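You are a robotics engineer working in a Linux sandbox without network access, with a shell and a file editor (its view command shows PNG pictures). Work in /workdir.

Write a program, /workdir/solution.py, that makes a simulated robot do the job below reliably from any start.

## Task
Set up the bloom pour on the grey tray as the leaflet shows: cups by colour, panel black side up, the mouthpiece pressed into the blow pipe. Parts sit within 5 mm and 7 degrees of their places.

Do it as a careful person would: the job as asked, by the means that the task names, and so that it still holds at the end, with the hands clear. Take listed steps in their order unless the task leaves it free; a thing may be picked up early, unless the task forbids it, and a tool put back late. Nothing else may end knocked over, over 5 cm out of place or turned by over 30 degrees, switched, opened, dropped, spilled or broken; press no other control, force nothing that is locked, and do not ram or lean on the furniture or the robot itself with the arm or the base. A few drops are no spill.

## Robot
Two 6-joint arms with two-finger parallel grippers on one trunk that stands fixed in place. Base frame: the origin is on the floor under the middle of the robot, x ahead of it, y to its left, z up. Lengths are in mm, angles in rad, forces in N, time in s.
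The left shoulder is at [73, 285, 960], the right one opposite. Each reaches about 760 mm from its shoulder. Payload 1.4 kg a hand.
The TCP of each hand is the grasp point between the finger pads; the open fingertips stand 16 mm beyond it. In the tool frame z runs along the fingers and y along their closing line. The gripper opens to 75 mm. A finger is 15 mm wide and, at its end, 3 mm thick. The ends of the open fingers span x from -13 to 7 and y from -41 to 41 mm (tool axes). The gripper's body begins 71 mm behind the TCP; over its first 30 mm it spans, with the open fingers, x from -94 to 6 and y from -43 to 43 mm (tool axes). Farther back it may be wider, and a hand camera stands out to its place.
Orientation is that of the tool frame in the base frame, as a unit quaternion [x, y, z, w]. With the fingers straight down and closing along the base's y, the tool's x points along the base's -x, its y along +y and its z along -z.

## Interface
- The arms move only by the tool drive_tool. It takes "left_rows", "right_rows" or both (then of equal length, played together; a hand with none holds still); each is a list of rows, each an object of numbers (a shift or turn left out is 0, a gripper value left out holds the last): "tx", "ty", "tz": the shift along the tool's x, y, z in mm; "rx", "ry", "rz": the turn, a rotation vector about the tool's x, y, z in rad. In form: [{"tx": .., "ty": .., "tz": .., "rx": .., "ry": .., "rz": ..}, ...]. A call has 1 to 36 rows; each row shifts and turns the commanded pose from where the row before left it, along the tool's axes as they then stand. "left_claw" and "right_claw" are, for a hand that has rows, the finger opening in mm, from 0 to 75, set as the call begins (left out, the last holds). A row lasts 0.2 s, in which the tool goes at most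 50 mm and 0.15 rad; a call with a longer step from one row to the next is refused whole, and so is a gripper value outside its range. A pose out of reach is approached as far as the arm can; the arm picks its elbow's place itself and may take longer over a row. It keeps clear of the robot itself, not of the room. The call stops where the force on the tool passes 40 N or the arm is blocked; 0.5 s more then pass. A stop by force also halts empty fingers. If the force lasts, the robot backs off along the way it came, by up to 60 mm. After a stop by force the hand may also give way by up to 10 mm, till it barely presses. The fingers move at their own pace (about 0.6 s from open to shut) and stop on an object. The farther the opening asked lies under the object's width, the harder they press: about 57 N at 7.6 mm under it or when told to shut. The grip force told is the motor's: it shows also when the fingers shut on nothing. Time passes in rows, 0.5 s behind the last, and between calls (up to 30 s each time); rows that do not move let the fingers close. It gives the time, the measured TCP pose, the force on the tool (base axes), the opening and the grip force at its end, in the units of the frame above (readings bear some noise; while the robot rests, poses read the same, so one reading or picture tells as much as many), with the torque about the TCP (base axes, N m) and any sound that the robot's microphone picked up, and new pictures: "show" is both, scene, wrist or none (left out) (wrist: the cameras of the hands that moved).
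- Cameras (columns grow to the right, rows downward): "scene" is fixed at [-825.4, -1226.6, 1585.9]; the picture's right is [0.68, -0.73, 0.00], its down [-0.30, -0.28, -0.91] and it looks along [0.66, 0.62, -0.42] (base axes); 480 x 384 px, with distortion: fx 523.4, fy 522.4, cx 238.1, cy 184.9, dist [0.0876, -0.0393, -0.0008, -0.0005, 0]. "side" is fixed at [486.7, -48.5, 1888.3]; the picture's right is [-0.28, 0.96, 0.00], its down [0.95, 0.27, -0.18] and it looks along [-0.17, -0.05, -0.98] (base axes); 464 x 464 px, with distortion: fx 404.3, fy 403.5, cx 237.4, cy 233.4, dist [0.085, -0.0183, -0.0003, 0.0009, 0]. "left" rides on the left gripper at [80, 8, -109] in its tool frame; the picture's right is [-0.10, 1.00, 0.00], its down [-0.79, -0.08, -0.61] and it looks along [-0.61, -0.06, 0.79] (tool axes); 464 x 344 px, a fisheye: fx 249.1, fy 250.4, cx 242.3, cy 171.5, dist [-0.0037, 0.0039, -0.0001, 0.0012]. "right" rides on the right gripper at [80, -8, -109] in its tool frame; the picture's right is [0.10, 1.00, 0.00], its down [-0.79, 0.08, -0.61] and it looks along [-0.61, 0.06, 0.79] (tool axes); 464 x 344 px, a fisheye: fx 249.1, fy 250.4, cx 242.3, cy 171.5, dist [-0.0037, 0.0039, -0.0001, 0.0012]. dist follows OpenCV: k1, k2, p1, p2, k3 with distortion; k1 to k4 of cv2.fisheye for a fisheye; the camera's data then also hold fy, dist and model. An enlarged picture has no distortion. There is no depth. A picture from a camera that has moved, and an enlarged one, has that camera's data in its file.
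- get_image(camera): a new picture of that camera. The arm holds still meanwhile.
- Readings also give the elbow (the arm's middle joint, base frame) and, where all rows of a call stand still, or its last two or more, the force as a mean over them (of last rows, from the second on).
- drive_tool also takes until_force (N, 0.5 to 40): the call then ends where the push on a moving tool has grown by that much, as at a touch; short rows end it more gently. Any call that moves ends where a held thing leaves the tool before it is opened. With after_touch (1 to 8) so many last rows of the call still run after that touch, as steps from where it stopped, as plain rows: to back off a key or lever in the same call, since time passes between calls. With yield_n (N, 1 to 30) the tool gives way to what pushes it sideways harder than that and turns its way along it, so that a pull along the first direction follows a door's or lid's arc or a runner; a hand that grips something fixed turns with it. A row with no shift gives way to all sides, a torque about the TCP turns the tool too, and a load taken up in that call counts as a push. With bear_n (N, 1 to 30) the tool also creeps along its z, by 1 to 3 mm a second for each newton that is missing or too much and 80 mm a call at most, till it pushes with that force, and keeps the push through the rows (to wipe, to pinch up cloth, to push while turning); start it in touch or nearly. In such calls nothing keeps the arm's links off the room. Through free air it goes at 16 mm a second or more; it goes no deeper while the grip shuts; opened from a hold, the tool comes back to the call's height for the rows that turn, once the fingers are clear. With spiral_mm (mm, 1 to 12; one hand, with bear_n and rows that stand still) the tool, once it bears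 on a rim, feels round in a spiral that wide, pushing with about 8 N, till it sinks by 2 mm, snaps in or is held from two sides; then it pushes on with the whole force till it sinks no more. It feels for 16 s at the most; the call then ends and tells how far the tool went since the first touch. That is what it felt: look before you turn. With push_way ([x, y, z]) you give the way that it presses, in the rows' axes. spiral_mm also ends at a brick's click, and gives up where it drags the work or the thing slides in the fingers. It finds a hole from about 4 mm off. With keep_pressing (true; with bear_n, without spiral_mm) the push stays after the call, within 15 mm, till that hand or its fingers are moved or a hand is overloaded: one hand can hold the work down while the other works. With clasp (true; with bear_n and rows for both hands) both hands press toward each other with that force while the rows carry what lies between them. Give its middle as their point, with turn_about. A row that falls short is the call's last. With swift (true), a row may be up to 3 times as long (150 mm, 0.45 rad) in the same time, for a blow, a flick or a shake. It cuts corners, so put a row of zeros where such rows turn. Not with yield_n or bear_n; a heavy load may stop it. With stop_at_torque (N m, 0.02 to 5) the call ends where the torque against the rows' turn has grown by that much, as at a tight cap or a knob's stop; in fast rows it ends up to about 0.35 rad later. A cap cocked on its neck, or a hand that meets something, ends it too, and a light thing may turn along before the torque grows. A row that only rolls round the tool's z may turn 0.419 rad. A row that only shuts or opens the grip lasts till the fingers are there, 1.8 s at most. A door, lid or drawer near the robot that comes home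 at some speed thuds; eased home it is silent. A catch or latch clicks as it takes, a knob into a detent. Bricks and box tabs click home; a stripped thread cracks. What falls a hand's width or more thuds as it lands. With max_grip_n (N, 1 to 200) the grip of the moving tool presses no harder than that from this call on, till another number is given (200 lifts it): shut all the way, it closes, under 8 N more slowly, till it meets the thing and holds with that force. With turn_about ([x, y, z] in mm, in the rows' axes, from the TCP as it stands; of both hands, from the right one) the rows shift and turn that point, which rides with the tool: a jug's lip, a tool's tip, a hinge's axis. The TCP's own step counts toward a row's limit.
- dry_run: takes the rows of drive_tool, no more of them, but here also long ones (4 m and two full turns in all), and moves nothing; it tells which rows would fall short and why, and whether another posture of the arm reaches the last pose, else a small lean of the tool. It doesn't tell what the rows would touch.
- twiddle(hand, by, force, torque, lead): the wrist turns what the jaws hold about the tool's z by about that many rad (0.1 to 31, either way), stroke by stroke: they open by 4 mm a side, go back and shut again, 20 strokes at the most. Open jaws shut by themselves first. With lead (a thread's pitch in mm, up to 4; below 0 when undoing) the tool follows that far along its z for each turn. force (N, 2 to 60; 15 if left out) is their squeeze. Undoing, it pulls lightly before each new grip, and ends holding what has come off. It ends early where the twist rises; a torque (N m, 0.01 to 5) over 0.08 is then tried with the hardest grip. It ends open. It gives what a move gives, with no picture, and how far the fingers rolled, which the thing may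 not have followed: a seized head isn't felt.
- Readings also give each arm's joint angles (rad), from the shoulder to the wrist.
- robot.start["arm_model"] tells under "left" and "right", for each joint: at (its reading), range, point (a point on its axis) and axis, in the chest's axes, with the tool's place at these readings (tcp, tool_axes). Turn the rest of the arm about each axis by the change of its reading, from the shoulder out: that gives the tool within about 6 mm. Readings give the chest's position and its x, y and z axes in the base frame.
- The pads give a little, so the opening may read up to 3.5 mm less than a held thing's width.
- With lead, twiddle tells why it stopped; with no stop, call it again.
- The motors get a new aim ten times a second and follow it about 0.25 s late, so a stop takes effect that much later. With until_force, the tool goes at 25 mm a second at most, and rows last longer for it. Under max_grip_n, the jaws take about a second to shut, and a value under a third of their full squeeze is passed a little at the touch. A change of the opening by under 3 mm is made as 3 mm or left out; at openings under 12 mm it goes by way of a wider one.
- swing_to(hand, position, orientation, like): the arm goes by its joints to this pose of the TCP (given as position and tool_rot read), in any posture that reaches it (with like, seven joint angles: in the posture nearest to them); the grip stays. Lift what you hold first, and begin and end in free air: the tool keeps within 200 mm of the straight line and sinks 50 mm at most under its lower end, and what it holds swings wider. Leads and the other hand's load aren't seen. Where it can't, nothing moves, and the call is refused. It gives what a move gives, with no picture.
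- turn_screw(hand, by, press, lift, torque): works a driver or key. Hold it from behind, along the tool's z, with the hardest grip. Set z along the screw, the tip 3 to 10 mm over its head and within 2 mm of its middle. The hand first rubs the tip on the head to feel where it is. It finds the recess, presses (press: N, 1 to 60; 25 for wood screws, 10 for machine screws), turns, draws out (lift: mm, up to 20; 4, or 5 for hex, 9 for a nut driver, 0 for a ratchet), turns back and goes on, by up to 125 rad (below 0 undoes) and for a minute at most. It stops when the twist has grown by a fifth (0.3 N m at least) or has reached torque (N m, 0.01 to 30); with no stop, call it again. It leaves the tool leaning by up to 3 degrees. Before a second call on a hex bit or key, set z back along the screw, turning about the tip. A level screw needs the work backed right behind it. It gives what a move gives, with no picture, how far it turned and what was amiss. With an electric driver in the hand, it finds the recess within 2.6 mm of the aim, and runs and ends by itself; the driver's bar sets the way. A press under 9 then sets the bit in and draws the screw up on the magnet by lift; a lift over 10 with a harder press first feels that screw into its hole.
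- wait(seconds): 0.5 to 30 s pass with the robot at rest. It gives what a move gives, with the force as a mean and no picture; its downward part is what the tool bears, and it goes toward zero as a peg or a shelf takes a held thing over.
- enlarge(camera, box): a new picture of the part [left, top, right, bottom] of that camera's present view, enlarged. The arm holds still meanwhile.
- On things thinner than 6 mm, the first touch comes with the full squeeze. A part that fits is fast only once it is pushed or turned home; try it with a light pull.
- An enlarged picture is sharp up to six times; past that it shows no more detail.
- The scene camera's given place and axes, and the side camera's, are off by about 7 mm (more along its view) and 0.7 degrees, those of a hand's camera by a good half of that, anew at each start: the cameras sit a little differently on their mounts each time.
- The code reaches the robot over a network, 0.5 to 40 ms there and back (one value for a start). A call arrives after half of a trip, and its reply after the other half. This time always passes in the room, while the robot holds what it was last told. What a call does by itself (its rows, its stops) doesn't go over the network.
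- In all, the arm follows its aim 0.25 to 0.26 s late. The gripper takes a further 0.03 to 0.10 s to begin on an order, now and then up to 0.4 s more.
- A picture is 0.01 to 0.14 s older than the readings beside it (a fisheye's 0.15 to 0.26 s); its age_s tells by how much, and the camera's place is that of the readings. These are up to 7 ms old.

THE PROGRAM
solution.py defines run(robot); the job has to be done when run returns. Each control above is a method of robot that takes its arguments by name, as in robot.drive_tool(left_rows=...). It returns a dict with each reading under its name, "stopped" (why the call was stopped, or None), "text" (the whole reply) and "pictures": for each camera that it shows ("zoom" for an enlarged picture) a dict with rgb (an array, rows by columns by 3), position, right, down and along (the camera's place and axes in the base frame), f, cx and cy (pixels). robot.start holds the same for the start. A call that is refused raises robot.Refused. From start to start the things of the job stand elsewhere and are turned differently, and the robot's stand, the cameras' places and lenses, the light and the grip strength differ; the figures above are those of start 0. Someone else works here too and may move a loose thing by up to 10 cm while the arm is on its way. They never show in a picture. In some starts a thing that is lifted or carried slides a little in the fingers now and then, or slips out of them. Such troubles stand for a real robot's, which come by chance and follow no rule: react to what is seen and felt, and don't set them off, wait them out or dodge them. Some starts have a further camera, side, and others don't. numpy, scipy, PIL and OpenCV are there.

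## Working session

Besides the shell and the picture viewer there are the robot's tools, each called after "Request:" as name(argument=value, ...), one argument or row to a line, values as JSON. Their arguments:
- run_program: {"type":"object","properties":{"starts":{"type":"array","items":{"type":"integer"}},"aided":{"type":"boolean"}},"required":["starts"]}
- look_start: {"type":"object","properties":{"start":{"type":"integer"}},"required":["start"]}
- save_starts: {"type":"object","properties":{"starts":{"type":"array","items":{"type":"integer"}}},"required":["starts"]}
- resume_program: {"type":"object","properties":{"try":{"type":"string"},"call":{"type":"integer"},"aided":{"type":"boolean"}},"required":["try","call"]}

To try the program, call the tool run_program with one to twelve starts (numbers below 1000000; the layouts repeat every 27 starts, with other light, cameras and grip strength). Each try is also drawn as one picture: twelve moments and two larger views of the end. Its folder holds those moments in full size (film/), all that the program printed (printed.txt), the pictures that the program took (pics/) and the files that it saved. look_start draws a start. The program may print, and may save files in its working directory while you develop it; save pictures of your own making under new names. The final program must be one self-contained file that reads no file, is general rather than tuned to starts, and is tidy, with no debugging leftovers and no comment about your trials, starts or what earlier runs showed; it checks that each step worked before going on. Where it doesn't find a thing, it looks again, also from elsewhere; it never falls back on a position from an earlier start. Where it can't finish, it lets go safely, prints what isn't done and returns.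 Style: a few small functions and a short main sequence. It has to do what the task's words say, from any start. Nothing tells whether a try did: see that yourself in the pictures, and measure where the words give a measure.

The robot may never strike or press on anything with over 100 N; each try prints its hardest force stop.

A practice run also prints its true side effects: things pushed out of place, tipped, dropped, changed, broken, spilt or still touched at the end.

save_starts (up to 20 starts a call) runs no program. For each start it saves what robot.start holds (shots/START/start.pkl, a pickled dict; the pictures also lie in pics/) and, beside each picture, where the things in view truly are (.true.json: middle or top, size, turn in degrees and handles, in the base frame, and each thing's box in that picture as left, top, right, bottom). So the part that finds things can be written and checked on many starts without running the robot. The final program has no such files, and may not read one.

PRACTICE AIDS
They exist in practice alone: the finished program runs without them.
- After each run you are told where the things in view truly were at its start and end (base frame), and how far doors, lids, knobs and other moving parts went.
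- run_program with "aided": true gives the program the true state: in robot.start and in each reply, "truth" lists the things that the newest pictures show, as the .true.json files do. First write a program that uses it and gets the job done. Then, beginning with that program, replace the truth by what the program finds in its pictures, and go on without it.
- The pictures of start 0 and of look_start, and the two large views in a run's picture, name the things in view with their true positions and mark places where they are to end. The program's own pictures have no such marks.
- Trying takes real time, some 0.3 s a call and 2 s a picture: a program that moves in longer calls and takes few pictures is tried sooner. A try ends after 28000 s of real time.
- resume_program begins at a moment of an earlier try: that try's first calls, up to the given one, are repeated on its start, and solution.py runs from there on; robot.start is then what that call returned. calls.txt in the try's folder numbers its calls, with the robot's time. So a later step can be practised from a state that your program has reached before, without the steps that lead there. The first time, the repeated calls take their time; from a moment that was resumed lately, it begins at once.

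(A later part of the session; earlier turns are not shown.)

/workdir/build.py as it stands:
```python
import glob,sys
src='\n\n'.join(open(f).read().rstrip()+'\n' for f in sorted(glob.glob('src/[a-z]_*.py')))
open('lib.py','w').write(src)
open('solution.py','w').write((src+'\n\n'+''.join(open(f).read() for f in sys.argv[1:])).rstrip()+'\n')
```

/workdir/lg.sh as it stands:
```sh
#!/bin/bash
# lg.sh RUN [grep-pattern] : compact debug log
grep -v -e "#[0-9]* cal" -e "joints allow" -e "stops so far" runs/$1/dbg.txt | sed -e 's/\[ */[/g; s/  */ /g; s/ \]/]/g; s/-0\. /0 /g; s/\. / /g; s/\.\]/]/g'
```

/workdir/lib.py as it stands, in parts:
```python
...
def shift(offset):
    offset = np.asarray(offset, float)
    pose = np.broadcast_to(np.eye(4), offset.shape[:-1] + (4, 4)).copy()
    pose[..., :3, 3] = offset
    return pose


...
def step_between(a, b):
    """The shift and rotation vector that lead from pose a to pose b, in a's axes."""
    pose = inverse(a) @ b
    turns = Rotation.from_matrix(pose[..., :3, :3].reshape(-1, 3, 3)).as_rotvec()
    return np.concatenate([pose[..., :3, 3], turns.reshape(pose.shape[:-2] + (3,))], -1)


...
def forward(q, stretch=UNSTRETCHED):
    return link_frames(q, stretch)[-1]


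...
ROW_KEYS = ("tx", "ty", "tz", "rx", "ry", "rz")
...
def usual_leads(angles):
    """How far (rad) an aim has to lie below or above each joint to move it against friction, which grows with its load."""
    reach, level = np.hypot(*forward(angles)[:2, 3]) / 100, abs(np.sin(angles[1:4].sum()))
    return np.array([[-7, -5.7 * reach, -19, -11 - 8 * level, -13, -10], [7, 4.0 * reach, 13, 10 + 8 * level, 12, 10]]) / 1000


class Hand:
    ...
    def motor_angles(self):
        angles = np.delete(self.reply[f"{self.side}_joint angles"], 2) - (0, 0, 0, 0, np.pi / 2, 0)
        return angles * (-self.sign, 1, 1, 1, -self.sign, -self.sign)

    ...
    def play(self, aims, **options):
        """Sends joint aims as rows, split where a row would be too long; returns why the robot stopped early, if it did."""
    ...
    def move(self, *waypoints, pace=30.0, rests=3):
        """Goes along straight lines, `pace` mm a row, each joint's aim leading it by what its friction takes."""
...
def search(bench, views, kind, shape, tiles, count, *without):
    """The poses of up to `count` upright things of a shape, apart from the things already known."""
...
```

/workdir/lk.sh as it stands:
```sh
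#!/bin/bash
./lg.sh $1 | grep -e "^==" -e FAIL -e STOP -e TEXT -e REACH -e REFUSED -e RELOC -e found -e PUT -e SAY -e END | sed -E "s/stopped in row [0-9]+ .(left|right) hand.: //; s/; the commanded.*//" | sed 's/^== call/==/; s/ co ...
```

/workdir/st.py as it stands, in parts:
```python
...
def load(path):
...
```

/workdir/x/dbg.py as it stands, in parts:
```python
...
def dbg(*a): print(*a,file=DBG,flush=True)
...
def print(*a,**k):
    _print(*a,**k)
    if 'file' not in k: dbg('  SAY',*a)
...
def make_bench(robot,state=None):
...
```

```bash
cd /workdir; ./lg.sh 050_start4 | awk '/^== call 659/{p=1} /^== call 1081/{p=0} p' | grep -v "creep [0-9]*mm n[0-9]* \[" | cut -c1-170 | head -120
```

```text
== call 659 t1231 left stick [139.3 -192.1] -> [112.4 125.1 7.9] cost 36 yaw 0 pitch 40 h 88
 grip 22 -> 21.6 0.1N z 294.2
 #111 refit stick 145/0.92 [0.2 0 0.1 -0.1 0.3 -0] -> [140.9 -191.6 -0.1] yaw 0 lean 0.4 ERR[-0.5 0.4 -0.1]
 #112 refit stick 71/1.00 [0.2 -0.1 0 -0.2 0.6 -0.2] -> [141.5 -192.8 0.6] yaw 0 lean 0.6 ERR[0.4 -0.6 0.6]
 grip 0 -> 1.1 56.6N z 89.9
 took 1.1 56.6N z 90
 creep 45mm n27 FAIL [-4.1 2.7 -11.4] w5.9 f6
 grip 22 -> 22.1 0.1N z 89.1
 #114 refit stick 141/0.89 [0.1 -0.5 -0.1 -0.3 0.2 -0.4] -> [140.2 -192.2 0.1] yaw -0 lean 0.4 ERR[-1.3 0.1 0.1]
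 SAY the stick was not lifted
== call 731 t1518 left stick [140.2 -192.2] -> [111.4 -0.5 7.7] cost 16 yaw -0 pitch 50 h 110
 grip 22 -> 22.1 0.1N z 294.8
 #116 refit stick 151/0.96 [0.3 -0.4 0 -0.3 0.4 -0.6] -> [139.9 -192.3 -0.3] yaw -1 lean 0.5 ERR[-1.3 -0.1 -0.3]
 #117 refit stick 79/1.00 [0.8 -0.4 -0.4 -0.3 1.6 -0.7] -> [141.4 -191.8 -0.8] yaw -0 lean 1.6 ERR[1.5 0.4 -0.8]
 grip 0 -> 1.1 57.0N z 111.0
 took 1.1 57.0N z 111
 #119 refit purple cup 86/0.85 [0 0 0 0 0 0] -> [111.4 -0.2 4.8] yaw -0 lean 0.1 ERR[0.7 0.7 -0.2]
 #119 hold 145/0.93 [-0.2 0.2 0 -0.1 -0.5 0.1] ERR[1.7 -0.3 -2.1]
 #121 refit purple cup 137/0.88 [0 -0.1 -0.1 0 0 -0.1] -> [111.9 -1 4.2] yaw -1 lean 0.2 ERR[1.2 -0.2 -0.8]
 #121 hold 135/0.87 [0 0 0 0.1 -0.1 0.1] ERR[0.2 -1.1 -2.2]
 creep 3mm n7 FAIL [-0.9 0 -5.6] w3.3 f5
 grip 16 -> 16.0 0.0N z 117.2
 #123 refit stick 109/0.81 [0.2 -1.4 0.3 -0.2 0.7 0.1] -> [110.5 -1.3 7.5] yaw -90 lean 1.0 ERR[0 -0.5 -1.5]
 PUT stick misfit [1.7 0.8]
== call 815 t1654 left stick [110.5 -1.3] -> [112.4 125.1 7.9] cost 17 yaw -90 pitch 29 h 88
 grip 22 -> 22.1 0.1N z 293.5
 #125 refit stick 108/0.81 [0.1 0 0 0 0.3 -0.1] -> [110.5 -1.4 7.5] yaw -91 lean 1.3 ERR[0 -1 -1.5]
 #126 refit stick 51/0.96 [0.1 2 0 0.3 0.1 -0] -> [112.5 -1.5 7.5] yaw -91 lean 1.4 ERR[1.7 -1.2 -1.5]
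 grip 0 -> 1.1 56.8N z 95.9
 took 1.1 56.8N z 96
 #128 refit black cup 239/0.83 [0 0.1 0 0 0 -1.5] -> [112.6 125.1 5] yaw 4 lean 0.3 ERR[-0.1 -0.2 0]
 #128 hold 114/0.90 [0 0.2 0.1 0 0.4 0.2] ERR[0.5 -0.7 -1.3]
 #130 refit black cup 225/0.84 [0 0 0 0 0 -2.2] -> [112.6 125.8 5] yaw 4 lean 0.4 ERR[-0.1 0.5 -0]
 #130 hold 109/0.87 [0 0 0 0 0 0] ERR[-0.4 -0.1 -1.3]
 grip 16 -> 16.0 0.1N z 95.6
 #132 refit stick 45/0.34 [0.4 -1.9 0.2 -0.1 0.9 0.2] -> [112.6 125.8 8] yaw -83 lean 0.4 ERR[3 1.2 -1]
 RELOCATE stick
 #133 refit stick 64/0.96 [-1.8 -1.3 -0.1 1.8 2.5 -0] -> [111.1 127.4 7.9] yaw -83 lean 3.5 ERR[-0.2 -0.3 -1.2]
 found stick [111.1 127.4 7.9]
 PUT stick misfit [3.6 4.6]
== call 888 t1760 left stick [139.1 -232.6] -> [111.3 63.4 8.1] cost 30 yaw 0 pitch 60 h 119
 grip 22 -> 22.1 0.1N z 294.0
 #135 refit stick 122/0.77 [-0.1 -0.1 0 -0.3 -0.1 0.2] -> [140.4 -233.6 0.5] yaw 0 lean 0.3 ERR[-1.4 -0.3 0.5]
 #136 refit stick 71/0.90 [0.3 -0.1 -0.2 -0.2 0.8 -0.2] -> [140.1 -232.8 -0.7] yaw 0 lean 0.8 ERR[-0.7 0.3 -0.7]
 grip 0 -> 1.1 57.1N z 120.8
 took 1.1 57.1N z 121
 #138 refit white cup 0/0.00 [0 0 0 0 0 0] -> [111.3 63.4 5.1] yaw -180 lean 0.2 ERR[0.7 -0.7 0.1]
 #138 hold 84/0.87 [0 0.4 0 0 0 0.1] ERR[0.6 2.1 -1.3]
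 #140 refit white cup 7/1.00 [-0.3 -0.9 -0.2 0 0 0] -> [111.3 63.4 5.1] yaw -180 lean 0.2 ERR[0.7 -0.7 0.1]
 #140 hold 56/0.88 [0 0 0 0.1 0 0.2] ERR[0.7 2.6 -1.7]
 grip 16 -> 16.0 0.0N z 128.3
 #142 refit stick 44/0.48 [0.5 0.6 1.3 4 0.3 0] -> [111.3 63.4 8.1] yaw -86 lean 0.2 ERR[1.8 3.4 -0.9]
 RELOCATE stick
 #143 refit stick 48/0.72 [4.5 0.3 -0.1 3.5 0.5 0] -> [111.9 59 8] yaw -86 lean 3.3 ERR[-1.5 -1.9 -1.1]
 found stick [111.9 59 8]
 PUT stick misfit [6.2 4.9]
== call 965 t1868 right stick [138.5 -314.4] -> [111.9 -1 7.2] cost 23 yaw -0 pitch 60 h 100
 grip 22 -> 21.6 0.1N z 294.0
 #145 refit stick 108/0.68 [-0.1 0 -0.1 0.1 -0.2 -0.3] -> [140.6 -314.7 0] yaw -0 lean 0.2 ERR[-1.3 0.2 0]
 #146 refit stick 74/0.94 [0.6 0 -0.2 0 1.3 0.2] -> [140.7 -315.1 -0.1] yaw 0 lean 1.3 ERR[0.5 -0.1 -0.1]
 grip 0 -> 1.1 56.9N z 99.8
 took 1.1 56.9N z 100
 #148 refit purple cup 89/0.77 [0 0 0 0 0 0.1] -> [112.2 0.3 4.4] yaw -0 lean 0.2 ERR[0.5 0.1 -0.6]
 #148 hold 123/0.89 [0.2 0.3 0 -0.3 0.3 -0.1] ERR[-0.6 0.5 0.2]
 #150 refit purple cup 134/0.77 [0 0 0 0 0 -0.1] -> [112.1 0.4 4.2] yaw -1 lean 0.2 ERR[0.3 0.3 -0.8]
 #150 hold 109/0.79 [0.2 0 0 -0.2 0.5 -0.1] ERR[-0.4 -0.6 -0.1]
 creep 1mm n8 FAIL [-2.5 -0.8 -6.4] w6.3 f5
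 creep 3mm n7 FAIL [-2.1 -2.3 -5.1] w12.3 f5
 #152 refit purple cup 73/0.79 [0 0 0 0 0 -0.7] -> [111.3 -0.1 4.2] yaw -6 lean 0.3 ERR[0.6 0.7 -0.8]
 #152 hold 113/0.82 [0 0.1 0 0 0 -0.1] ERR[-0.1 -0.3 0.1]
 #154 refit purple cup 108/0.73 [0 0 0 0 0 -0] -> [111.2 -0.1 4.3] yaw -6 lean 0.3 ERR[0.4 0.7 -0.7]
 #154 hold 116/0.85 [0 0 0 0 0 -0] ERR[-0.9 -0.5 -0.2]
 grip 16 -> 16.2 0.1N z 108.6
 #156 refit stick 103/0.77 [-0.3 -1.6 0.2 -3 -0.7 -0.4] -> [112.7 -0.6 7.5] yaw 80 lean 3.3 ERR[-0.7 -1.2 -1.6]
 PUT stick misfit [2.1 4.9]
```

```bash
cd /workdir; ./lg.sh 050_start4 | awk '/^== call 965/{p=1} /^== call 1081/{p=0} p' | tail -22 | cut -c1-120; ./lk.sh 050_start4 260 | tail -14; ./lk.sh 050_start7 200 | tail -14; grep -n "def cup_shape" -B12 -A16 src/b_shapes.py
```

```text
 creep 45mm n7 [-0.1 0.3 -0] w1.2 f4
 #148 refit purple cup 89/0.77 [0 0 0 0 0 0.1] -> [112.2 0.3 4.4] yaw -0 lean 0.2 ERR[0.5 0.1 -0.6]
 #148 hold 123/0.89 [0.2 0.3 0 -0.3 0.3 -0.1] ERR[-0.6 0.5 0.2]
 creep 10mm n8 [-0.3 -0.1 -2.2] w7.0 f1
 #150 refit purple cup 134/0.77 [0 0 0 0 0 -0.1] -> [112.1 0.4 4.2] yaw -1 lean 0.2 ERR[0.3 0.3 -0.8]
 #150 hold 109/0.79 [0.2 0 0 -0.2 0.5 -0.1] ERR[-0.4 -0.6 -0.1]
 creep 1mm n8 FAIL [-2.5 -0.8 -6.4] w6.3 f5
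 creep 3mm n7 FAIL [-2.1 -2.3 -5.1] w12.3 f5
 creep 27mm n10 [-1.7 -0.6 -2.2] w3.1 f4
 #152 refit purple cup 73/0.79 [0 0 0 0 0 -0.7] -> [111.3 -0.1 4.2] yaw -6 lean 0.3 ERR[0.6 0.7 -0.8]
 #152 hold 113/0.82 [0 0.1 0 0 0 -0.1] ERR[-0.1 -0.3 0.1]
 creep 8mm n6 [0.5 0.1 0.4] w2.3 f14
 #154 refit purple cup 108/0.73 [0 0 0 0 0 -0] -> [111.2 -0.1 4.3] yaw -6 lean 0.3 ERR[0.4 0.7 -0.7]
 #154 hold 116/0.85 [0 0 0 0 0 -0] ERR[-0.9 -0.5 -0.2]
 creep 2mm n2 [0.2 0 1] w1.5 f12
 creep 9mm n13 [0.6 1 1.8] w10.3 f3
 creep 44mm n9 [-0.5 0.3 2.1] w1.9 f9
 grip 16 -> 16.2 0.1N z 108.6
 creep 0mm n1 [0.3 -0.2 -0.1] w0.0 f0
 creep 35mm n7 [1.6 0.1 0.9] w2.5 f9
 #156 refit stick 103/0.77 [-0.3 -1.6 0.2 -3 -0.7 -0.4] -> [112.7 -0.6 7.5] yaw 80 lean 3.3 ERR[-0.7 -1.2 -1.6]
 PUT stick misfit [2.1 4.9]
== 400 t790 left pot [100.1 239.8] -> [-82 -54 5] c7 y88 p0 h 56; P [1.7 0.2];
== 453 t890 right pot [44.3 -296.2] -> [-82 54 5] c10 y12 p30 h 56; P [2.3 0.4];
== 516 t1000 left pot [100.2 364.6] -> [6 0 5] c10 y76 p30 h 56; P [1.7 0];
== 575 t1075 right panel [-74.8 305] -> [-50 0 65] c20 y166 p78 h 3; P [2.6 0.3];
== 659 t1231 left stick [139.3 -192.1] -> [112.4 125.1 7.9] c36 y0 p40 h 88; creep 45mm n27 FAIL [-4.1 2.7 -11.4] w5.9 f6; SAY the stick was not lifted;
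== 731 t1518 left stick [140.2 -192.2] -> [111.4 -0.5 7.7] c16 y-0 p50 h 110; creep 3mm n7 FAIL [-0.9 0 -5.6] w3.3 f5; P [1.7 0.8];
== 815 t1654 left stick [110.5 -1.3] -> [112.4 125.1 7.9] c17 y-90 p29 h 88; RELOCATE stick; found stick [111.1 127.4 7.9]; P [3.6 4.6];
== 888 t1760 left stick [139.1 -232.6] -> [111.3 63.4 8.1] c30 y0 p60 h 119; RELOCATE stick; found stick [111.9 59 8]; P [6.2 4.9];
== 965 t1868 right stick [138.5 -314.4] -> [111.9 -1 7.2] c23 y-0 p60 h 100; creep 1mm n8 FAIL [-2.5 -0.8 -6.4] w6.3 f5; creep 3mm n7 FAIL [-2.1 -2.3 -5.1] w12.3 f5; P [2.1 4.9];
== 1081 t2035 right stick [138.8 -273.8] -> [111.9 -62.6 7.7] c15 y-0 p60 h 88; P [0.9 0.7];
== 1150 t2180 right stick [138.6 -355.1] -> [112 -126.9 7.9] c18 y-1 p50 h 110; creep 3mm n7 FAIL [0.7 0.9 2.6] w5.5 f1; P [1.1 1.6];
== 1224 t2356 right pipe [34.1 -390.6] -> [35 -132 5] c11 y2 p30 h 137; RELOCATE pipe; found pipe [37.2 -133 6.8]; P [1.8 1.7];
== 1289 t2498 right mouthpiece [108.3 -398.3] -> [34 -131.1 134.8] c13 y-76 p40 h 62; TEXT 1348 heard: snap; P [2.6 1.9]; SAY Giving up: not every cup sits in its place; SAY Not done: cup; END cup (-0.3,1.1|-86|0) (-1.3,-0.9|-87|0) (0.7,1.1|-90|0) (-0.3,-1.9|-

== 364 t705 right bottle [-62.3 -404.8] -> [35 128 5] c16 y52 p30 h 42; creep 4mm n7 FAIL [0.6 0.3 -2.7] w3.7 f8; P [0.7 0.1];
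== 433 t840 left pot [100 240.1] -> [6 0 5] c7 y58 p0 h 56; P [0.3 0.1];
== 485 t936 right pot [44.5 -296.9] -> [-82 -54 5] c8 y94 p10 h 56; P [1.8 0.1];
== 545 t1028 left pot [99.9 365.1] -> [-82 54 5] c8 y-0 p0 h 56; P [1.3 0.1];
== 596 t1084 right panel [-74.9 304.9] -> [-50 0 65] c20 y-27 p75 h 3; P [5.5 0.6];
== 672 t1225 left panel [-46.8 4.5] -> [-50 0 65] c16 y17 p78 h 3; P [2.2 0.1];
== 748 t1383 right stick [138.8 -274.2] -> [111.5 126 7.7] c18 y-1 p60 h 100; creep 10mm n7 FAIL [3.6 2.3 13.9] w3.3 f3; creep 1mm n7 FAIL [-2.7 -1.7 -3.3] w7.5 f3; P [0.9 0.3];
== 860 t1588 right stick [139 -315] -> [111.4 63.1 7.8] c16 y0 p50 h 110; P [0.9 0.5];
== 945 t1717 right stick [139.2 -192.4] -> [112.7 0.5 7.7] c15 y0 p50 h 110; RELOCATE stick; found stick [113.8 -0.3 6.8]; P [2.4 1.1];
== 1024 t1833 right stick [139.1 -233.2] -> [111.7 -62.6 7.8] c11 y-0 p30 h 88; creep 3mm n8 FAIL [-2.3 -0.4 -2.9] w5.3 f12; P [1.3 0.4];
== 1110 t1931 right stick [139.1 -355.7] -> [113.1 -126.3 7.7] c11 y0 p20 h 100; P [0.4 0.4];
== 1195 t2096 right pipe [34.1 -391.6] -> [35 -132 5] c8 y28 p0 h 137; P [0.4 0.5];
== 1251 t2223 right mouthpiece [108.7 -399.5] -> [34.9 -131.8 132.7] c13 y-87 p40 h 62; TEXT 1304 heard: snap; P [2.2 0.7]; SAY The bloom pour is set up.; END cup (-0.3,1.1|-91|0) (-0.3,1.1|89|0) (-0.

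151-    for shape in (marks, raised_parts):
152-        shape.add(socket, shift(SOCKET))
153-    for at in DISCS:
154-        marks.add(Shape().circle(30.4, 9.4, LIGHT), shift(at))
155-        raised_parts.add(Shape().body(lathe((35, 0), (31, 9.4))), shift(at))
156-    for out in (1, -1):
157-        x, y = 150.4 * out, 165.4 * out
158-        marks.line((x, -y, RIM), (x, y, RIM), out * X, GREY, 12).line((-x, y, RIM), (x, y, RIM), out * Y, GREY, 12)
159-        raised_parts.body(box((x, -y, 0), (x - 8 * out, y, RIM))).body(box((-x, y, 0), (x, y - 8 * out, RIM)))
160-    return marks, raised_parts
161-
162-
163:def cup_shape(paint=None, slot=False):
164-    """A lidded cup; its slot runs along y."""
165-    shape = Shape().body(lathe((19.0, 0.4), (24.5, 46)), ANY).body(lathe((25.3, 46), (25.3, 50)))
166-    shape.circle(25.3, 50, LIGHT if paint is None else ANY, keep=far_side)
167-    top = Shape().circle(25.3, 50, LIGHT, keep=near_side) if paint is None else Shape()
168-    if paint not in (None, "white"):
169-        top.circle(18.9, 50, PAINTS[paint])
170-        shape.band(23.3, 36, PAINTS[paint])
171-    return shape.face(top.add(slot_shape()) if slot else top, 50)
172-
173-
174-def slot_shape():
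175-    shape = Shape()
176-    for sign in (-1, 1):
177-        shape.line((2.9 * sign, -12, 50), (2.9 * sign, 12, 50), sign * X, ANY, 1.2)
178-        shape.line((-2.9, 12 * sign, 50), (2.9, 12 * sign, 50), sign * Y, ANY)
179-    return shape
```

```bash
cd /workdir; cat mv.py; grep -n "creep" runs/050_start4/calls.txt | head -2; sed -n 1000,1002p runs/050_start4/calls.txt | cut -c1-200
```

```text
import pickle,sys,numpy as np
np.set_printoptions(precision=1,suppress=True,linewidth=200)
from lib import *
M=pickle.load(open(f'runs/{sys.argv[1]}/moves.pkl','rb')); a,b=int(sys.argv[2]),int(sys.argv[3])
for m in M:
    if a<=m['call']<=b: print(m['call'],m['side'][0],len(m['aims'])-1,f"t{m['t']:.1f} gap {m['gap']} sq {m['squeeze']}",forward(m['motors'])[:3,3],'f',np.array(m['force']),(m['stopped'] or '')[:60])
1000 1162.8 s drive_tool
1001 1164.3 s drive_tool
1002 1165.6 s drive_tool
```

```bash
cd /workdir; cat > mj.py <<'E'
import pickle,sys,numpy as np
np.set_printoptions(precision=0,suppress=True,linewidth=200)
from lib import *
M=pickle.load(open(f'runs/{sys.argv[1]}/moves.pkl','rb')); a,b=int(sys.argv[2]),int(sys.argv[3]); first=None; prev=None
for m in M:
    if a<=m['call']<=b:
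        p=forward(m['motors'])[:3,3]
        if first is None: first=(p,m['motors']); prev=m['motors']; print(np.round(m['motors'],2).tolist(),p,usual_leads(m['motors'])*1000)
        print(m['call'],len(m['aims'])-1,'p',np.round(p-first[0],1).tolist(),'dq',(m['motors']-prev)*1000,'lead',(m['aims'][-1]-m['motors'])*1000,'f',np.array(m['force'])); prev=m['motors']
E
python mj.py 050_start4 1000 1062 | sed 's/\. / /g; s/\.\]/]/g; s/  */ /g; s/\[ /[/g; s/-0 /0 /g'; grep -n "def overreach" -A8 src/a_geometry.py; grep -n "def forward" -B12 -A18 src/a_geometry.py
```

```text
[0.62, 1.19, 0.62, 0.44, -0.69, -0.54] [488 457 -66] [[-7 -38 -19 -17 -13 -10]
 [7 27 13 16 12 10]]
1000 4 p [0.0, 0.0, 0.0] dq [0 0 0 0 0 0] lead [7 -29 2 -17 -16 6] f [6 4 -2]
1001 5 p [1.2, 2.0, 8.0] dq [1 -2 -18 4 -2 0] lead [8 28 -18 17 -16 6] f [-10 -8 -1]
1002 4 p [-0.2, 2.6, -4.3] dq [2 10 23 -23 0 0] lead [8 20 -3 -8 -17 7] f [3 2 1]
1003 5 p [1.0, 4.5, 13.7] dq [0 -7 -44 30 -5 3] lead [8 -29 30 -1 -14 6] f [7 4 0]
1004 4 p [-0.6, 2.1, 0.2] dq [0 2 35 -14 5 -9] lead [8 -31 13 -17 10 -6] f [12 7 0]
1005 4 p [-0.9, 2.0, -0.0] dq [0 -3 7 -4 0 0] lead [8 -28 6 -18 10 -6] f [4 2 -1]
1006 5 p [0.2, 2.6, -0.1] dq [0 1 2 -10 2 6] lead [8 25 -14 -8 12 8] f [0 -1 1]
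1009 3 p [0.3, 1.8, -0.4] dq [0 -21 47 -37 7 12] lead [8 -27 7 -14 11 8] f [12 7 -1]
1010 3 p [-0.7, 1.5, -2.7] dq [2 -17 44 -33 9 9] lead [8 -24 -5 -11 9 11] f [2 0 -1]
1011 3 p [-2.6, 2.6, -4.6] dq [2 2 3 -2 -4 3] lead [6 27 -18 15 -19 10] f [-6 -5 0]
1012 3 p [0.6, -0.2, -1.7] dq [-7 1 -12 9 -3 2] lead [-3 29 -17 11 -18 8] f [-12 -8 -1]
1013 3 p [3.4, 1.4, 0.9] dq [0 4 -9 -11 2 0] lead [-3 25 -8 -11 14 8] f [0 0 1]
1014 3 p [4.2, 1.2, 0.2] dq [0 2 -2 0 5 2] lead [-3 23 -6 22 11 6] f [-5 -4 1]
1015 3 p [3.6, 0.4, -1.5] dq [0 1 0 6 2 1] lead [-3 22 -6 22 9 5] f [-2 0 2]
1016 3 p [0.6, -0.0, -7.3] dq [0 2 14 -4 -9 2] lead [-3 20 -20 29 -15 3] f [3 3 1]
1017 2 p [0.5, -0.6, -12.9] dq [0 -2 25 -21 0 -14] lead [-3 -27 0 -12 -15 -5] f [10 7 -0]
1018 3 p [0.5, 0.7, -8.2] dq [1 -7 2 -7 0 12] lead [-4 -22 -28 -5 -15 5] f [1 1 -2]
1019 3 p [6.2, 2.6, 3.4] dq [-1 -1 -27 -2 7 -1] lead [-3 -21 -1 -16 11 6] f [5 4 -1]
1020 3 p [-0.1, 1.2, -8.3] dq [0 3 27 -1 -19 -6] lead [-3 33 -9 36 -4 -9] f [1 0 1]
1021 2 p [0.6, -1.7, -11.1] dq [-2 0 1 12 10 -3] lead [-1 36 -17 29 18 -8] f [-5 -2 1]
1022 2 p [0.9, -1.6, -15.3] dq [0 7 2 -7 0 -2] lead [-1 29 -19 -20 17 -6] f [-9 -7 0]
1023 3 p [-1.5, 1.9, -13.0] dq [10 -3 -7 9 19 11] lead [6 -25 -20 28 6 3] f [4 2 -3]
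1024 3 p [-2.6, 1.3, -12.8] dq [0 -2 0 8 -1 0] lead [6 -24 -23 28 -15 3] f [-2 -2 -3]
1025 3 p [-1.9, 1.8, -4.3] dq [0 -2 -28 27 0 0] lead [6 -24 -10 12 -18 3] f [-3 -2 -3]
1026 3 p [3.4, 1.0, 6.7] dq [-7 0 -30 10 -9 -11] lead [-3 -27 9 2 -14 -4] f [3 3 -1]
1027 3 p [2.4, 0.5, 1.4] dq [0 -3 25 -19 0 4] lead [-3 -26 -1 -11 -14 10] f [10 7 -0]
1028 4 p [0.2, -0.9, 2.7] dq [0 -6 0 17 0 7] lead [-3 -20 -41 35 -18 4] f [1 0 -2]
1029 4 p [1.5, 0.7, 2.4] dq [0 25 -49 28 -5 -7] lead [-3 16 -9 17 -16 -7] f [-11 -7 -1]
1030 3 p [1.5, 2.3, 9.4] dq [2 -19 21 -21 0 0] lead [-5 -27 2 -7 -16 -8] f [11 8 -0]
1031 4 p [-0.3, -0.6, 8.1] dq [-2 -7 9 14 0 0] lead [-4 -20 -48 36 -18 -11] f [-2 0 -3]
1032 5 p [2.5, 2.2, 25.6] dq [0 -2 -47 21 -6 -7] lead [-6 33 -19 24 -14 -6] f [-8 -4 -0]
1033 4 p [1.3, -0.5, 10.2] dq [-1 12 19 -3 7 3] lead [-7 26 1 -16 12 12] f [2 2 2]
1036 3 p [-0.6, 2.0, 13.7] dq [7 -28 50 -42 13 14] lead [7 -13 -19 2 7 7] f [12 7 0]
1037 2 p [-1.6, 2.3, 6.1] dq [3 2 21 -18 10 11] lead [6 -15 -3 -12 7 9] f [10 6 -0]
1038 2 p [-0.8, 1.3, 1.4] dq [0 -12 46 -45 14 24] lead [9 -28 1 -11 11 6] f [11 7 -1]
1039 2 p [-0.4, 2.5, 3.2] dq [2 -2 0 -4 2 -10] lead [9 -32 1 8 11 -5] f [6 3 -2]
1040 2 p [-0.9, 2.9, 6.3] dq [5 -28 50 -43 26 33] lead [8 -30 9 -17 10 8] f [11 7 0]
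1041 2 p [-0.2, 2.3, 4.1] dq [0 -2 13 -14 9 12] lead [8 -34 16 -22 9 4] f [12 6 -1]
1044 2 p [0.2, 3.0, 3.4] dq [2 -5 17 -21 7 2] lead [8 -38 26 -27 9 7] f [10 8 -1]
1045 2 p [-1.1, 2.0, 2.7] dq [0 -7 14 -4 1 3] lead [8 -31 12 14 8 4] f [10 6 -1]
1046 2 p [-2.7, 1.7, -6.9] dq [2 4 26 -24 4 0] lead [6 28 1 -11 4 4] f [3 2 4]
1047 2 p [-0.3, -1.3, -6.4] dq [-7 -2 4 -4 -5 2] lead [-8 30 -25 28 -20 2] f [-2 0 1]
1048 2 p [-0.8, -1.2, -4.2] dq [0 0 -11 16 -4 -7] lead [-8 31 -28 24 -19 -7] f [-9 -7 0]
1049 2 p [-0.5, -0.8, -1.7] dq [0 3 -17 16 -2 -2] lead [-8 30 -20 10 -17 -5] f [-11 -7 -1]
1050 2 p [1.9, -0.1, -0.6] dq [0 2 -2 -11 6 0] lead [-8 28 -18 -17 12 -5] f [-8 -6 -0]
1051 2 p [6.1, 2.9, 0.1] dq [0 2 17 -55 1 0] lead [-8 30 6 22 11 -5] f [4 4 3]
1052 2 p [7.6, 1.9, 1.1] dq [-2 -2 2 -4 2 0] lead [-6 32 -27 49 9 -5] f [-5 -2 2]
1053 2 p [1.6, 4.4, 0.2] dq [7 0 -7 25 -7 -3] lead [8 32 -24 52 -19 -2] f [-8 -7 0]
1054 2 p [-2.3, 3.7, -1.6] dq [2 0 -7 29 -2 3] lead [6 32 -17 24 -17 12] f [-7 -5 1]
1055 2 p [1.3, 1.1, -2.7] dq [-7 2 5 -14 0 11] lead [-8 30 12 -14 -17 3] f [0 1 3]
1056 2 p [-0.6, -0.4, -6.6] dq [0 0 6 9 -1 -6] lead [-8 30 9 24 -16 -12] f [-1 0 2]
1057 2 p [1.3, -1.7, -8.5] dq [0 2 0 0 14 -3] lead [-8 28 9 -23 7 -9] f [0 0 2]
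1058 2 p [1.2, 0.4, -6.0] dq [0 0 0 -12 -13 -4] lead [-8 28 12 -17 -18 -8] f [1 1 3]
1059 2 p [1.3, 0.9, -8.8] dq [0 5 3 -9 -3 -3] lead [-8 28 14 -17 -15 -5] f [0 0 2]
1060 2 p [0.7, -0.6, -14.6] dq [0 0 18 -12 7 3] lead [-8 31 5 -17 10 11] f [-1 -1 4]
1061 2 p [1.1, -0.4, -20.9] dq [0 12 0 -9 0 0] lead [-8 28 11 -24 11 13] f [0 0 2]
1062 2 p [1.5, -0.3, -26.5] dq [0 4 19 -30 3 6] lead [-8 33 7 -20 10 10] f [1 1 2]
153:def overreach(q):
154-    """How far (rad) the elbow is into the last part of its straightening, where the arm settles slowly."""
155-    return np.maximum(0, 0.72 - q[..., 2])
156-
157-
158-def joint_room(q):
159-    """How far (rad) the joints are from their limits and from a straight elbow."""
160-    return np.minimum(np.minimum(q - JOINT_LOW, JOINT_HIGH - q).min(-1), (q[..., 2] - 0.42) / 2)
161-
118-    return turn(2, yaw) @ turn(1, np.pi - np.asarray(pitch))
119-
120-
121-def link_frames(q, stretch=UNSTRETCHED):
122-    """Forearm, wrist link and tool in the arm's own frame; `stretch` lengthens the two long links."""
123-    upper = turn(2, q[..., 0]) @ shift(SHOULDER * X) @ turn(1, q[..., 1])
124-    fore = upper @ shift((UPPER_ARM + stretch[..., :1]) * Z) @ turn(1, q[..., 2])
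125-    wrist = fore @ shift(FOREARM + stretch[..., 1:] * Z) @ turn(1, q[..., 3])
126-    tool = wrist @ shift(WRIST * Z) @ turn(0, q[..., 4]) @ turn(2, q[..., 5]) @ shift(HAND)
127-    return fore, wrist, tool
128-
129-
130:def forward(q, stretch=UNSTRETCHED):
131-    return link_frames(q, stretch)[-1]
132-
133-
134-def backward(tool, stretch=UNSTRETCHED):
135-    """The joint angles for a tool pose in the arm's own frame; out of reach, the arm is straight."""
136-    centre = (tool @ shift(-np.array(HAND)))[..., :3, 3]
137-    swing = np.arctan2(centre[..., 1], centre[..., 0])
138-    flat = turn(2, -swing) @ tool
139-    pitch = np.arctan2(flat[..., 0, 2], flat[..., 2, 2]) % (2 * np.pi)
140-    side = -np.arcsin(np.clip(flat[..., 1, 2], -1, 1))
141-    out = np.hypot(centre[..., 0], centre[..., 1]) - SHOULDER - WRIST * np.sin(pitch)
142-    up = centre[..., 2] - WRIST * np.cos(pitch)
143-    upper, length = UPPER_ARM + stretch[0], FOREARM[2] + stretch[1]
144-    fore = np.hypot(FOREARM[0], length)
145-    bend = np.arccos(np.clip((out ** 2 + up ** 2 - upper ** 2 - fore ** 2) / (2 * upper * fore), -1, 1))
146-    shoulder = np.arctan2(out, up) - np.arctan2(fore * np.sin(bend), upper + fore * np.cos(bend))
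147-    elbow = bend + np.arctan2(-FOREARM[0], length)
148-    rest = turn(0, -side) @ turn(1, -pitch) @ flat
```

```bash
cd /workdir; grep -h END runs/050_start4/dbg.txt runs/050_start7/dbg.txt; python - <<'E'
import json
for t in json.load(open('/workdir/shots/4/pics/000_scene.true.json')) if False else []: pass
import glob
f=glob.glob('/workdir/shots/4/**/*.true.json',recursive=True)[0]
d=json.load(open(f)); 
for t in (d if isinstance(d,list) else d.get('things',d)):
    if 'stick' in t['name'] or 'purple' in t['name']: print(t)
E
ls start0/pics; for k in 0 1; do ./lg.sh 050_start7 | grep -c FAIL; done; sed -n 1,60p src/a_geometry.py | grep -n "^[A-Z_, ]* =" 
```

```text
  END cup (-0.3,1.1|-86|0) (-1.3,-0.9|-87|0) (0.7,1.1|-90|0) (-0.3,-1.9|-90|0) (-0.3,-0.9|-101|0)
  END stick (-2.3,-2.9|-84|5) (-2.3,0.1|79|3) (-3.3,-2.9|-87|4) (-0.3,1.1|89|3) (-0.3,-1.9|90|5)
  END bottle (0.7,-1.9|93|0)
  END pot (-0.3,0.1|98|0) (0.7,0.1|88|0) (0.7,-2.9|-33|0)
  END panel (-0.3,-0.9|-90|0)
  END pipe (0.7,0.1|-135|0)
  END cup (-0.3,1.1|-91|0) (-0.3,1.1|89|0) (-0.3,1.1|90|0) (-0.3,-0.9|-89|0) (0.7,0.1|-90|0)
  END stick (1.7,2.1|91|1) (-0.3,3.1|89|2) (0.7,4.1|91|3) (0.7,2.1|91|5) (0.7,3.1|89|1)
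  END bottle (-1.3,-0.9|99|0)
  END pot (-1.3,0.1|143|0) (0.7,-0.9|135|0) (0.7,1.1|-126|0)
  END panel (1.7,0.1|-90|0)
  END pipe (0.7,0.1|99|0)
{'name': 'mixing stick', 'centre': [583.0, -45.0, 794.0], 'size': [18.0, 2.0, 130.0], 'yaw': 0.0, 'tilt': 1, 'foot_top_z': [729.0, 859.0], 'box': [301, 211, 309, 242]}
{'name': 'mixing stick', 'centre': [583.0, -168.0, 794.0], 'size': [18.0, 2.0, 130.0], 'yaw': 0.0, 'tilt': 1, 'foot_top_z': [729.0, 859.0], 'box': [332, 235, 341, 266]}
{'name': 'mixing stick', 'centre': [583.0, -86.0, 794.0], 'size': [18.0, 2.0, 130.0], 'yaw': 0.0, 'tilt': 1, 'foot_top_z': [729.0, 859.0], 'box': [311, 220, 320, 251]}
{'name': 'mixing stick', 'centre': [583.0, -209.0, 794.0], 'size': [18.0, 2.0, 130.0], 'yaw': 0.0, 'tilt': 1, 'foot_top_z': [729.0, 859.0], 'box': [343, 244, 353, 275]}
{'name': 'lidded purple paint cup', 'centre': [392.0, -78.0, 754.0], 'size': [50.0, 50.0, 50.0], 'yaw': -90.0, 'tilt': 0, 'foot_top_z': [729.0, 779.0], 'box': [247, 263, 267, 288]}
{'name': 'mixing stick', 'centre': [583.0, -127.0, 794.0], 'size': [18.0, 2.0, 130.0], 'yaw': 0.0, 'tilt': 1, 'foot_top_z': [729.0, 859.0], 'box': [321, 227, 331, 258]}
000_left.json
000_left.png
000_right.json
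000_right.png
000_scene.json
000_scene.png
000_side.json
000_side.png
5
5
34:X, Y, Z = np.eye(3)
35:JOINT_LOW = np.array([-2.5, -1.536, 0.035, -1.536, -1.535, -2.059])
36:JOINT_HIGH = np.array([2.5, 2.059, 3.054, 1.536, 1.535, 2.059])
37:SHOULDER, UPPER_ARM, FOREARM, WRIST, HAND = 20.0, 264.0, (-60.0, 0.0, 245.0), 74.0, (44.0, 0.0, 166.3)
38:UNSTRETCHED = np.zeros(2)
```

View /workdir/start0/pics/000_side.png

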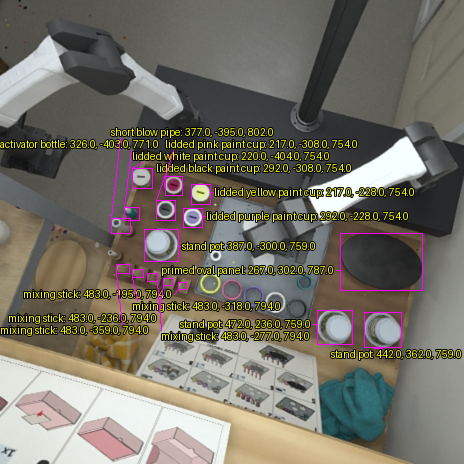

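```bash
cd /workdir; nproc; tail -qn1 runs/050_start*/printed.txt; tail -qn1 runs/050_start*/calls.txt; cat > el.py <<'E'
import pickle,glob,numpy as np
from lib import *
np.set_printoptions(precision=1,suppress=True,linewidth=200)
R=[]
for f in glob.glob('runs/050*/moves.pkl')+glob.glob('runs/04[6-9]*/moves.pkl'):
    M=pickle.load(open(f,'rb'))
    for a,m,n in zip(M,M[1:],M[2:]):
        if not(a['side']==m['side']==n['side']) or not(2<=len(m['aims'])-1<=6) or m['stopped']: continue
        step=m['aims'][-1]-m['aims'][0]; lead=m['aims'][-1]-m['motors']
        if abs(step[2])<0.015: continue
        R.append((m['motors'][2],step[2],lead[2],len(m['aims'])-1,n['t']-m['t']))
R=np.array(R)
for lo,hi in zip((0.4,0.6,0.66,0.72,0.8,0.9,1.0,1.2,1.5),(0.6,0.66,0.72,0.8,0.9,1.0,1.2,1.5,3)):
    s=R[(R[:,0]>=lo)&(R[:,0]<hi)]
    print(lo,'straighten',(s[:,1]<0).sum(),np.percentile(s[s[:,1]<0,2],[5,25,50,75,95])*1000,'bend',(s[:,1]>0).sum(),np.percentile(s[s[:,1]>0,2],[5,25,50,75,95])*1000)
E
python el.py
```

```text
2
real 1042 cpu 106
real 1326 cpu 119
real 2905 cpu 272
real 2444 cpu 113
481 626.4 s get_image
667 814.8 s get_image
1377 1608.7 s get_image
1333 1447.9 s get_image
0.4 straighten 31 [-47.1 -30.1 -19.5  -8.5   9.1] bend 21 [-21.9  -8.3   3.5  26.6  34.4]
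0.6 straighten 14 [-39.1 -32.  -19.9 -12.   -0.3] bend 12 [-8.1 -0.3  3.2 13.1 16.6]
0.66 straighten 27 [-41.6 -30.2 -20.5 -13.6   2.1] bend 36 [-19.4  -2.5   4.1  17.8  30.4]
0.72 straighten 43 [-37.3 -28.2 -23.8 -18.9  -1.3] bend 53 [-5.5  0.3  9.2 21.1 37.9]
0.8 straighten 82 [-41.3 -24.7 -15.7  -8.6  -1.7] bend 98 [-8.1  1.6 10.5 17.9 27.5]
0.9 straighten 102 [-38.7 -26.9 -18.8 -12.7  -3.9] bend 125 [-8.5  4.9 13.8 18.8 27.7]
1.0 straighten 190 [-35.5 -24.9 -19.4 -13.9  -5.5] bend 198 [-6.   4.7 12.5 17.8 27.1]
1.2 straighten 106 [-29.7 -22.4 -18.5 -14.5  -8.4] bend 94 [-2.3  7.7 11.2 15.1 23.2]
1.5 straighten 351 [-27.2 -20.5 -17.  -13.3  -8.1] bend 210 [ 3.8  7.7 11.2 13.7 25.6]
```

```bash
cd /workdir; cat > el2.py <<'E'
import pickle,glob,re,numpy as np
np.set_printoptions(precision=1,suppress=True,linewidth=200)
R=[]
for d in sorted(glob.glob('runs/050*')+glob.glob('runs/04[3-9]*')):
    try: M=pickle.load(open(d+'/moves.pkl','rb')); L=open(d+'/dbg.txt').read().split('== call ')[1:]
    except Exception: continue
    calls=[int(l.split()[0]) for l in L]+[10**9]
    for l,a,b in zip(L,calls,calls[1:]):
        ms=[m for m in M if a<m['call']<=b and 2<=len(m['aims'])-1<=6]
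        held=[i for i,m in enumerate(ms) if m['held']!='None']
        if not held or 'PUT' not in l: continue
        last=ms[held[-1]]; part=l[l.find(' hold '):l.find('PUT')]
        w=[float(x) for x in re.findall(r' w([\d.]+) ',part)]
        if not w: continue
        kind=[k for k in('stick','cup','pot','panel','pipe','mouth','bottle') if k in l.split('\n')[0]][0]
        R.append((last['motors'][2],max(w),part.count('FAIL'),kind,int(re.search(r'pitch (\d+)',l).group(1)),last['motors'][4]))
for lo,hi in zip((0.4,0.6,0.7,0.8,0.9,1.0,1.2,1.5),(0.6,0.7,0.8,0.9,1.0,1.2,1.5,3)):
    s=[r for r in R if lo<=r[0]<hi]; print(lo,len(s),' '.join(f"{r[3][:2]}{r[1]:.0f}{'F'*r[2]}" for r in s[:34]))
E
python el2.py
```

```text
0.4 0 
0.6 1 bo5
0.7 5 cu5 cu5 st6 cu6 bo6F
0.8 9 mo2 cu2 cu4 cu3 cu2 bo9 st6F cu5 st8FF
0.9 21 cu4 cu4 cu5 cu5 cu4 cu2 cu6 cu3 cu6 cu7 st9 cu2 cu6F cu12F po3 st5F st12FF st4 cu6 cu4 st8
1.0 39 cu5 cu7 cu4 cu2 po4 cu3 cu5 cu7 po5 cu6 po4 cu8 cu6 cu3 cu4 bo3 cu5 cu3 po2 st2 st6F cu6 cu6F st5 st5 cu8 cu5 cu6 cu5 po2 cu2 cu8 cu4 st4
1.2 28 cu2 po3 cu3 cu3 cu3 po4 cu6 bo3 po4 po2 st5 cu3 po4 cu2 cu2 po3 cu5 cu3 po2 po4 cu3 pi3 mo6 cu5F cu2 po3 po4 pi2
1.5 40 cu2 cu2 bo4 po3 cu2 cu2 bo4 bo3 po3 pa6 pa5FF cu5 cu3 pa3 cu1 bo3 cu2 bo12FFFFF cu2 bo4 po2 pa3 po2 pa4 pa3F cu2 bo4 cu2 cu2 cu2 po2 cu2 bo5 po3
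```

```bash
cd /workdir; cat > x/s8.py <<'E'
np.set_printoptions(precision=0, suppress=True, linewidth=200)
def run(robot):
    bench=make_bench(robot); r=bench.hands[0].robot
    for h in bench.hands[::-1]: h.move(h.rest,rests=0)
    h=bench.hands[0]
    for el in (1.3,1.0,0.85,0.72,0.6):
        q=np.array([-0.3,1.25-0.5*el,el,0.9-0.5*el+0.3,0.3,0.2])
        h.play(list(np.linspace(h.aim,q,12)[1:])+[q]*10)
        print('elbow',el,forward(q)[:3,3])
        D=np.array([0,0.06,-0.09,0.05,0,0])
        for sgn in (1,0,1,0):
            a=q+sgn*D; part=np.array([h.aim,a,a]); rows=[dict(zip(ROW_KEYS,s.tolist())) for s in step_between(forward(part[:-1]),forward(part[1:]))]
            h.reply=r.drive_tool(left_rows=rows); h.aim=a; t0=h.reply['time_s']; out=[(a-h.motor_angles())[1:4]*1000]
            for k in range(3):
                h.reply=r.wait(seconds=0.5) if sgn==1 or k>5 else r.drive_tool(left_rows=[{}]); out.append((a-h.motor_angles())[1:4]*1000)
            print('  drive',sgn,*out,round(h.reply['time_s']-t0,1))
        for sgn in (1,0):
            a=q+sgn*D; T=shift(h.shoulder)@forward(a); t0=h.reply['time_s']
            try: h.reply=r.swing_to(hand='left',position=T[:3,3].tolist(),orientation=Rotation.from_matrix(T[:3,:3]).as_quat().tolist(),like=h.reply['left_joint angles'])
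            except r.Refused as e: print('refused',e); continue
            dt=h.reply['time_s']-t0; out=[(a-h.motor_angles())[1:4]*1000]
            for k in range(2): h.reply=r.drive_tool(left_rows=[{}]); out.append((a-h.motor_angles())[1:4]*1000)
            print('  swing',sgn,*out,round(dt,1)); h.aim=a
E
python build.py x/dbg.py x/s8.py
```

```text
(no output)
```

Request:
run_program(
  starts=[0],
)

```text
start 0: the program ran to its end; ended at 122 s after 117 calls; force stops 0; side effects: none; picture: runs/061_start0/film.png
truly, at the start (base frame, mm): stand pot middle [472.0, 236.0, 759.0], turned -101.0 degrees; stand pot middle [442.0, 362.0, 759.0], turned 180.0 degrees; primed oval panel middle [267.0, 302.0, 787.0], turned -90.0 degrees; mixing stick middle [483.0, -195.0, 794.0], turned 0.0 degrees; lidded black paint cup middle [292.0, -308.0, 754.0], turned -90.0 degrees; lidded white paint cup middle [220.0, -404.0, 754.0], turned -76.0 degrees; stand pot middle [387.0, -300.0, 759.0], turned -80.0 degrees; lidded pink paint cup middle [217.0, -308.0, 754.0], turned -90.0 degrees; mixing stick middle [483.0, -318.0, 794.0], turned 0.0 degrees; mixing stick middle [483.0, -236.0, 794.0], turned 0.0 degrees; lidded yellow paint cup middle [217.0, -228.0, 754.0], turned -90.0 degrees; mixing stick middle [483.0, -359.0, 794.0], turned 0.0 degrees; lidded purple paint cup middle [292.0, -228.0, 754.0], turned -90.0 degrees; activator bottle middle [326.0, -403.0, 771.0], turned -24.0 degrees; short blow pipe middle [377.0, -395.0, 802.0], turned 180.0 degrees; mixing stick middle [483.0, -277.0, 794.0], turned 0.0 degrees
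truly, at the end (base frame, mm): stand pot middle [472.0, 236.0, 759.0], turned -101.0 degrees; stand pot middle [442.0, 362.0, 759.0], turned 180.0 degrees; primed oval panel middle [267.0, 302.0, 787.0], turned -90.0 degrees; mixing stick middle [483.0, -195.0, 794.0], turned 0.0 degrees; lidded black paint cup middle [292.0, -308.0, 754.0], turned -90.0 degrees; lidded white paint cup middle [220.0, -404.0, 754.0], turned -76.0 degrees; stand pot middle [387.0, -300.0, 759.0], turned -80.0 degrees; lidded pink paint cup middle [217.0, -308.0, 754.0], turned -90.0 degrees; mixing stick middle [483.0, -318.0, 794.0], turned 0.0 degrees; mixing stick middle [483.0, -236.0, 794.0], turned 0.0 degrees; lidded yellow paint cup middle [217.0, -228.0, 754.0], turned -90.0 degrees; mixing stick middle [483.0, -359.0, 794.0], turned 0.0 degrees; lidded purple paint cup middle [292.0, -228.0, 754.0], turned -90.0 degrees; activator bottle middle [326.0, -403.0, 771.0], turned -24.0 degrees; short blow pipe middle [377.0, -395.0, 802.0], turned 180.0 degrees; mixing stick middle [483.0, -277.0, 794.0], turned 0.0 degrees
elbow 1.3 [ 501. -198.  -13.]
  drive 1 [ 18. -17.  17.] [ 18. -15.  15.] [ 18. -15.  15.] [ 18. -13.  15.] 3.0
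  drive 0 [-35.  15. -19.] [-30.  15. -15.] [-30.  15. -15.] [-30.  15. -15.] 2.2
  drive 1 [ 21. -15.  24.] [ 18. -13.  21.] [ 18. -13.  21.] [ 18. -13.  21.] 3.0
  drive 0 [-37.  24. -22.] [-34.  22. -19.] [-34.  21. -17.] [-34.  21. -17.] 2.1
  swing 1 [ 25. -34.  28.] [ 21. -15.  10.] [ 21. -15.  10.] 0.8
  swing 0 [-37.  19. -28.] [-30.  15. -17.] [-30.  15. -17.] 0.8
elbow 1.0 [ 531. -207.   -0.]
  drive 1 [ 33. -45.  34.] [ 30. -34.  26.] [ 30. -34.  26.] [ 30. -32.  26.] 3.0
  drive 0 [-27.  10. -17.] [-27.  10. -17.] [-27.  10. -17.] [-27.  10. -17.] 2.1
  drive 1 [ 30. -31.  26.] [ 30. -29.  26.] [ 30. -29.  26.] [ 30. -29.  26.] 3.0
  drive 0 [-27.   5. -16.] [-27.   5. -12.] [-27.   5. -12.] [-27.   5. -12.] 2.1
  swing 1 [ 30. -25.  26.] [ 30. -25.  22.] [ 30. -25.  22.] 0.8
  swing 0 [-27.  19. -23.] [-27.  16. -17.] [-27.  12. -16.] 0.8
elbow 0.85 [ 543. -211.    4.]
  drive 1 [ 35. -46.  34.] [ 33. -41.  33.] [ 33. -41.  33.] [ 33. -41.  33.] 3.0
  drive 0 [-21.   4. -10.] [-21.   2.  -9.] [-21.   2.  -9.] [-21.   2.  -9.] 2.2
  drive 1 [ 25. -10.  17.] [19. -8. 12.] [19. -8. 12.] [19. -8. 12.] 3.0
  drive 0 [-32.  10. -21.] [-28.  10. -19.] [-28.  10. -19.] [-28.  10. -19.] 2.1
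  swing 1 [ 28. -25.  24.] [ 28. -24.  22.] [ 28. -24.  22.] 0.8
  swing 0 [-28.  17. -23.] [-28.  16. -21.] [-28.  16. -19.] 0.8
elbow 0.72 [ 551. -213.    8.]
  drive 1 [ 35. -44.  35.] [ 23. -18.  14.] [ 23. -18.  14.] [ 23. -16.  14.] 3.0
  drive 0 [-32.  15. -22.] [-30.  13. -20.] [-30.  13. -20.] [-30.  13. -20.] 2.2
  drive 1 [ 25. -23.  21.] [ 23. -23.  21.] [ 23. -23.  21.] [ 23. -21.  21.] 3.0
  drive 0 [-28.  -4. -13.] [-25.  -3.  -8.] [-25.  -4.  -8.] [-25.  -4.  -8.] 2.1
  swing 1 [ 30. -28.  31.] [ 28. -24.  23.] [ 28. -24.  23.] 0.8
  swing 0 [-28.  45. -26.] [-26.  20. -24.] [-26.  20. -24.] 0.7
elbow 0.6 [ 557. -215.   10.]
  drive 1 [ 38. -52.  32.] [ 38. -47.  30.] [ 36. -47.  30.] [ 36. -47.  30.] 3.0
  drive 0 [-19.  22. -16.] [-19.  22. -16.] [-19.  22. -16.] [-19.  21. -16.] 2.2
  drive 1 [ 29. -29.  21.] [15.  0.  6.] [15.  0.  6.] [15.  0.  6.] 3.0
  drive 0 [-36.  21. -25.] [-36.  19. -22.] [-36.  19. -22.] [-34.  19. -22.] 2.1
  swing 1 [ 19. -33.  21.] [ 17. -21.  16.] [ 17. -21.  16.] 0.8
  swing 0 [-34.  19. -25.] [-34.  15. -20.] [-34.  15. -20.] 0.8
```

```bash
cd /workdir; grep -h REFUSED runs/050*/dbg.txt runs/04*/dbg.txt | cut -c1-220 | sed 's/REFUSED [0-9]*//' | sort | uniq -c | sort -rn | head; grep -c swing_to runs/050*/calls.txt; python - <<'E'
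import re
for r in ('050_start7',):
    L=[l.split() for l in open(f'/workdir/runs/{r}/calls.txt') if l[0].isdigit()]
    import collections; D=collections.defaultdict(list)
    for a,b in zip(L,L[1:]): D[b[3]].append(float(b[1])-float(a[1]))
    import numpy as np
    for k,v in D.items(): print(k,len(v),np.percentile(v,[10,50,90]).round(1),round(sum(v)))
E
```

```text
runs/050_start0/calls.txt:26
runs/050_start13/calls.txt:36
runs/050_start4/calls.txt:58
runs/050_start7/calls.txt:57
drive_tool 1065 [0.9 1.  1.7] 1338
get_image 113 [0.  0.  0.1] 6
swing_to 57 [0.7 0.8 2.3] 99
enlarge 97 [0.  0.  0.1] 3
```

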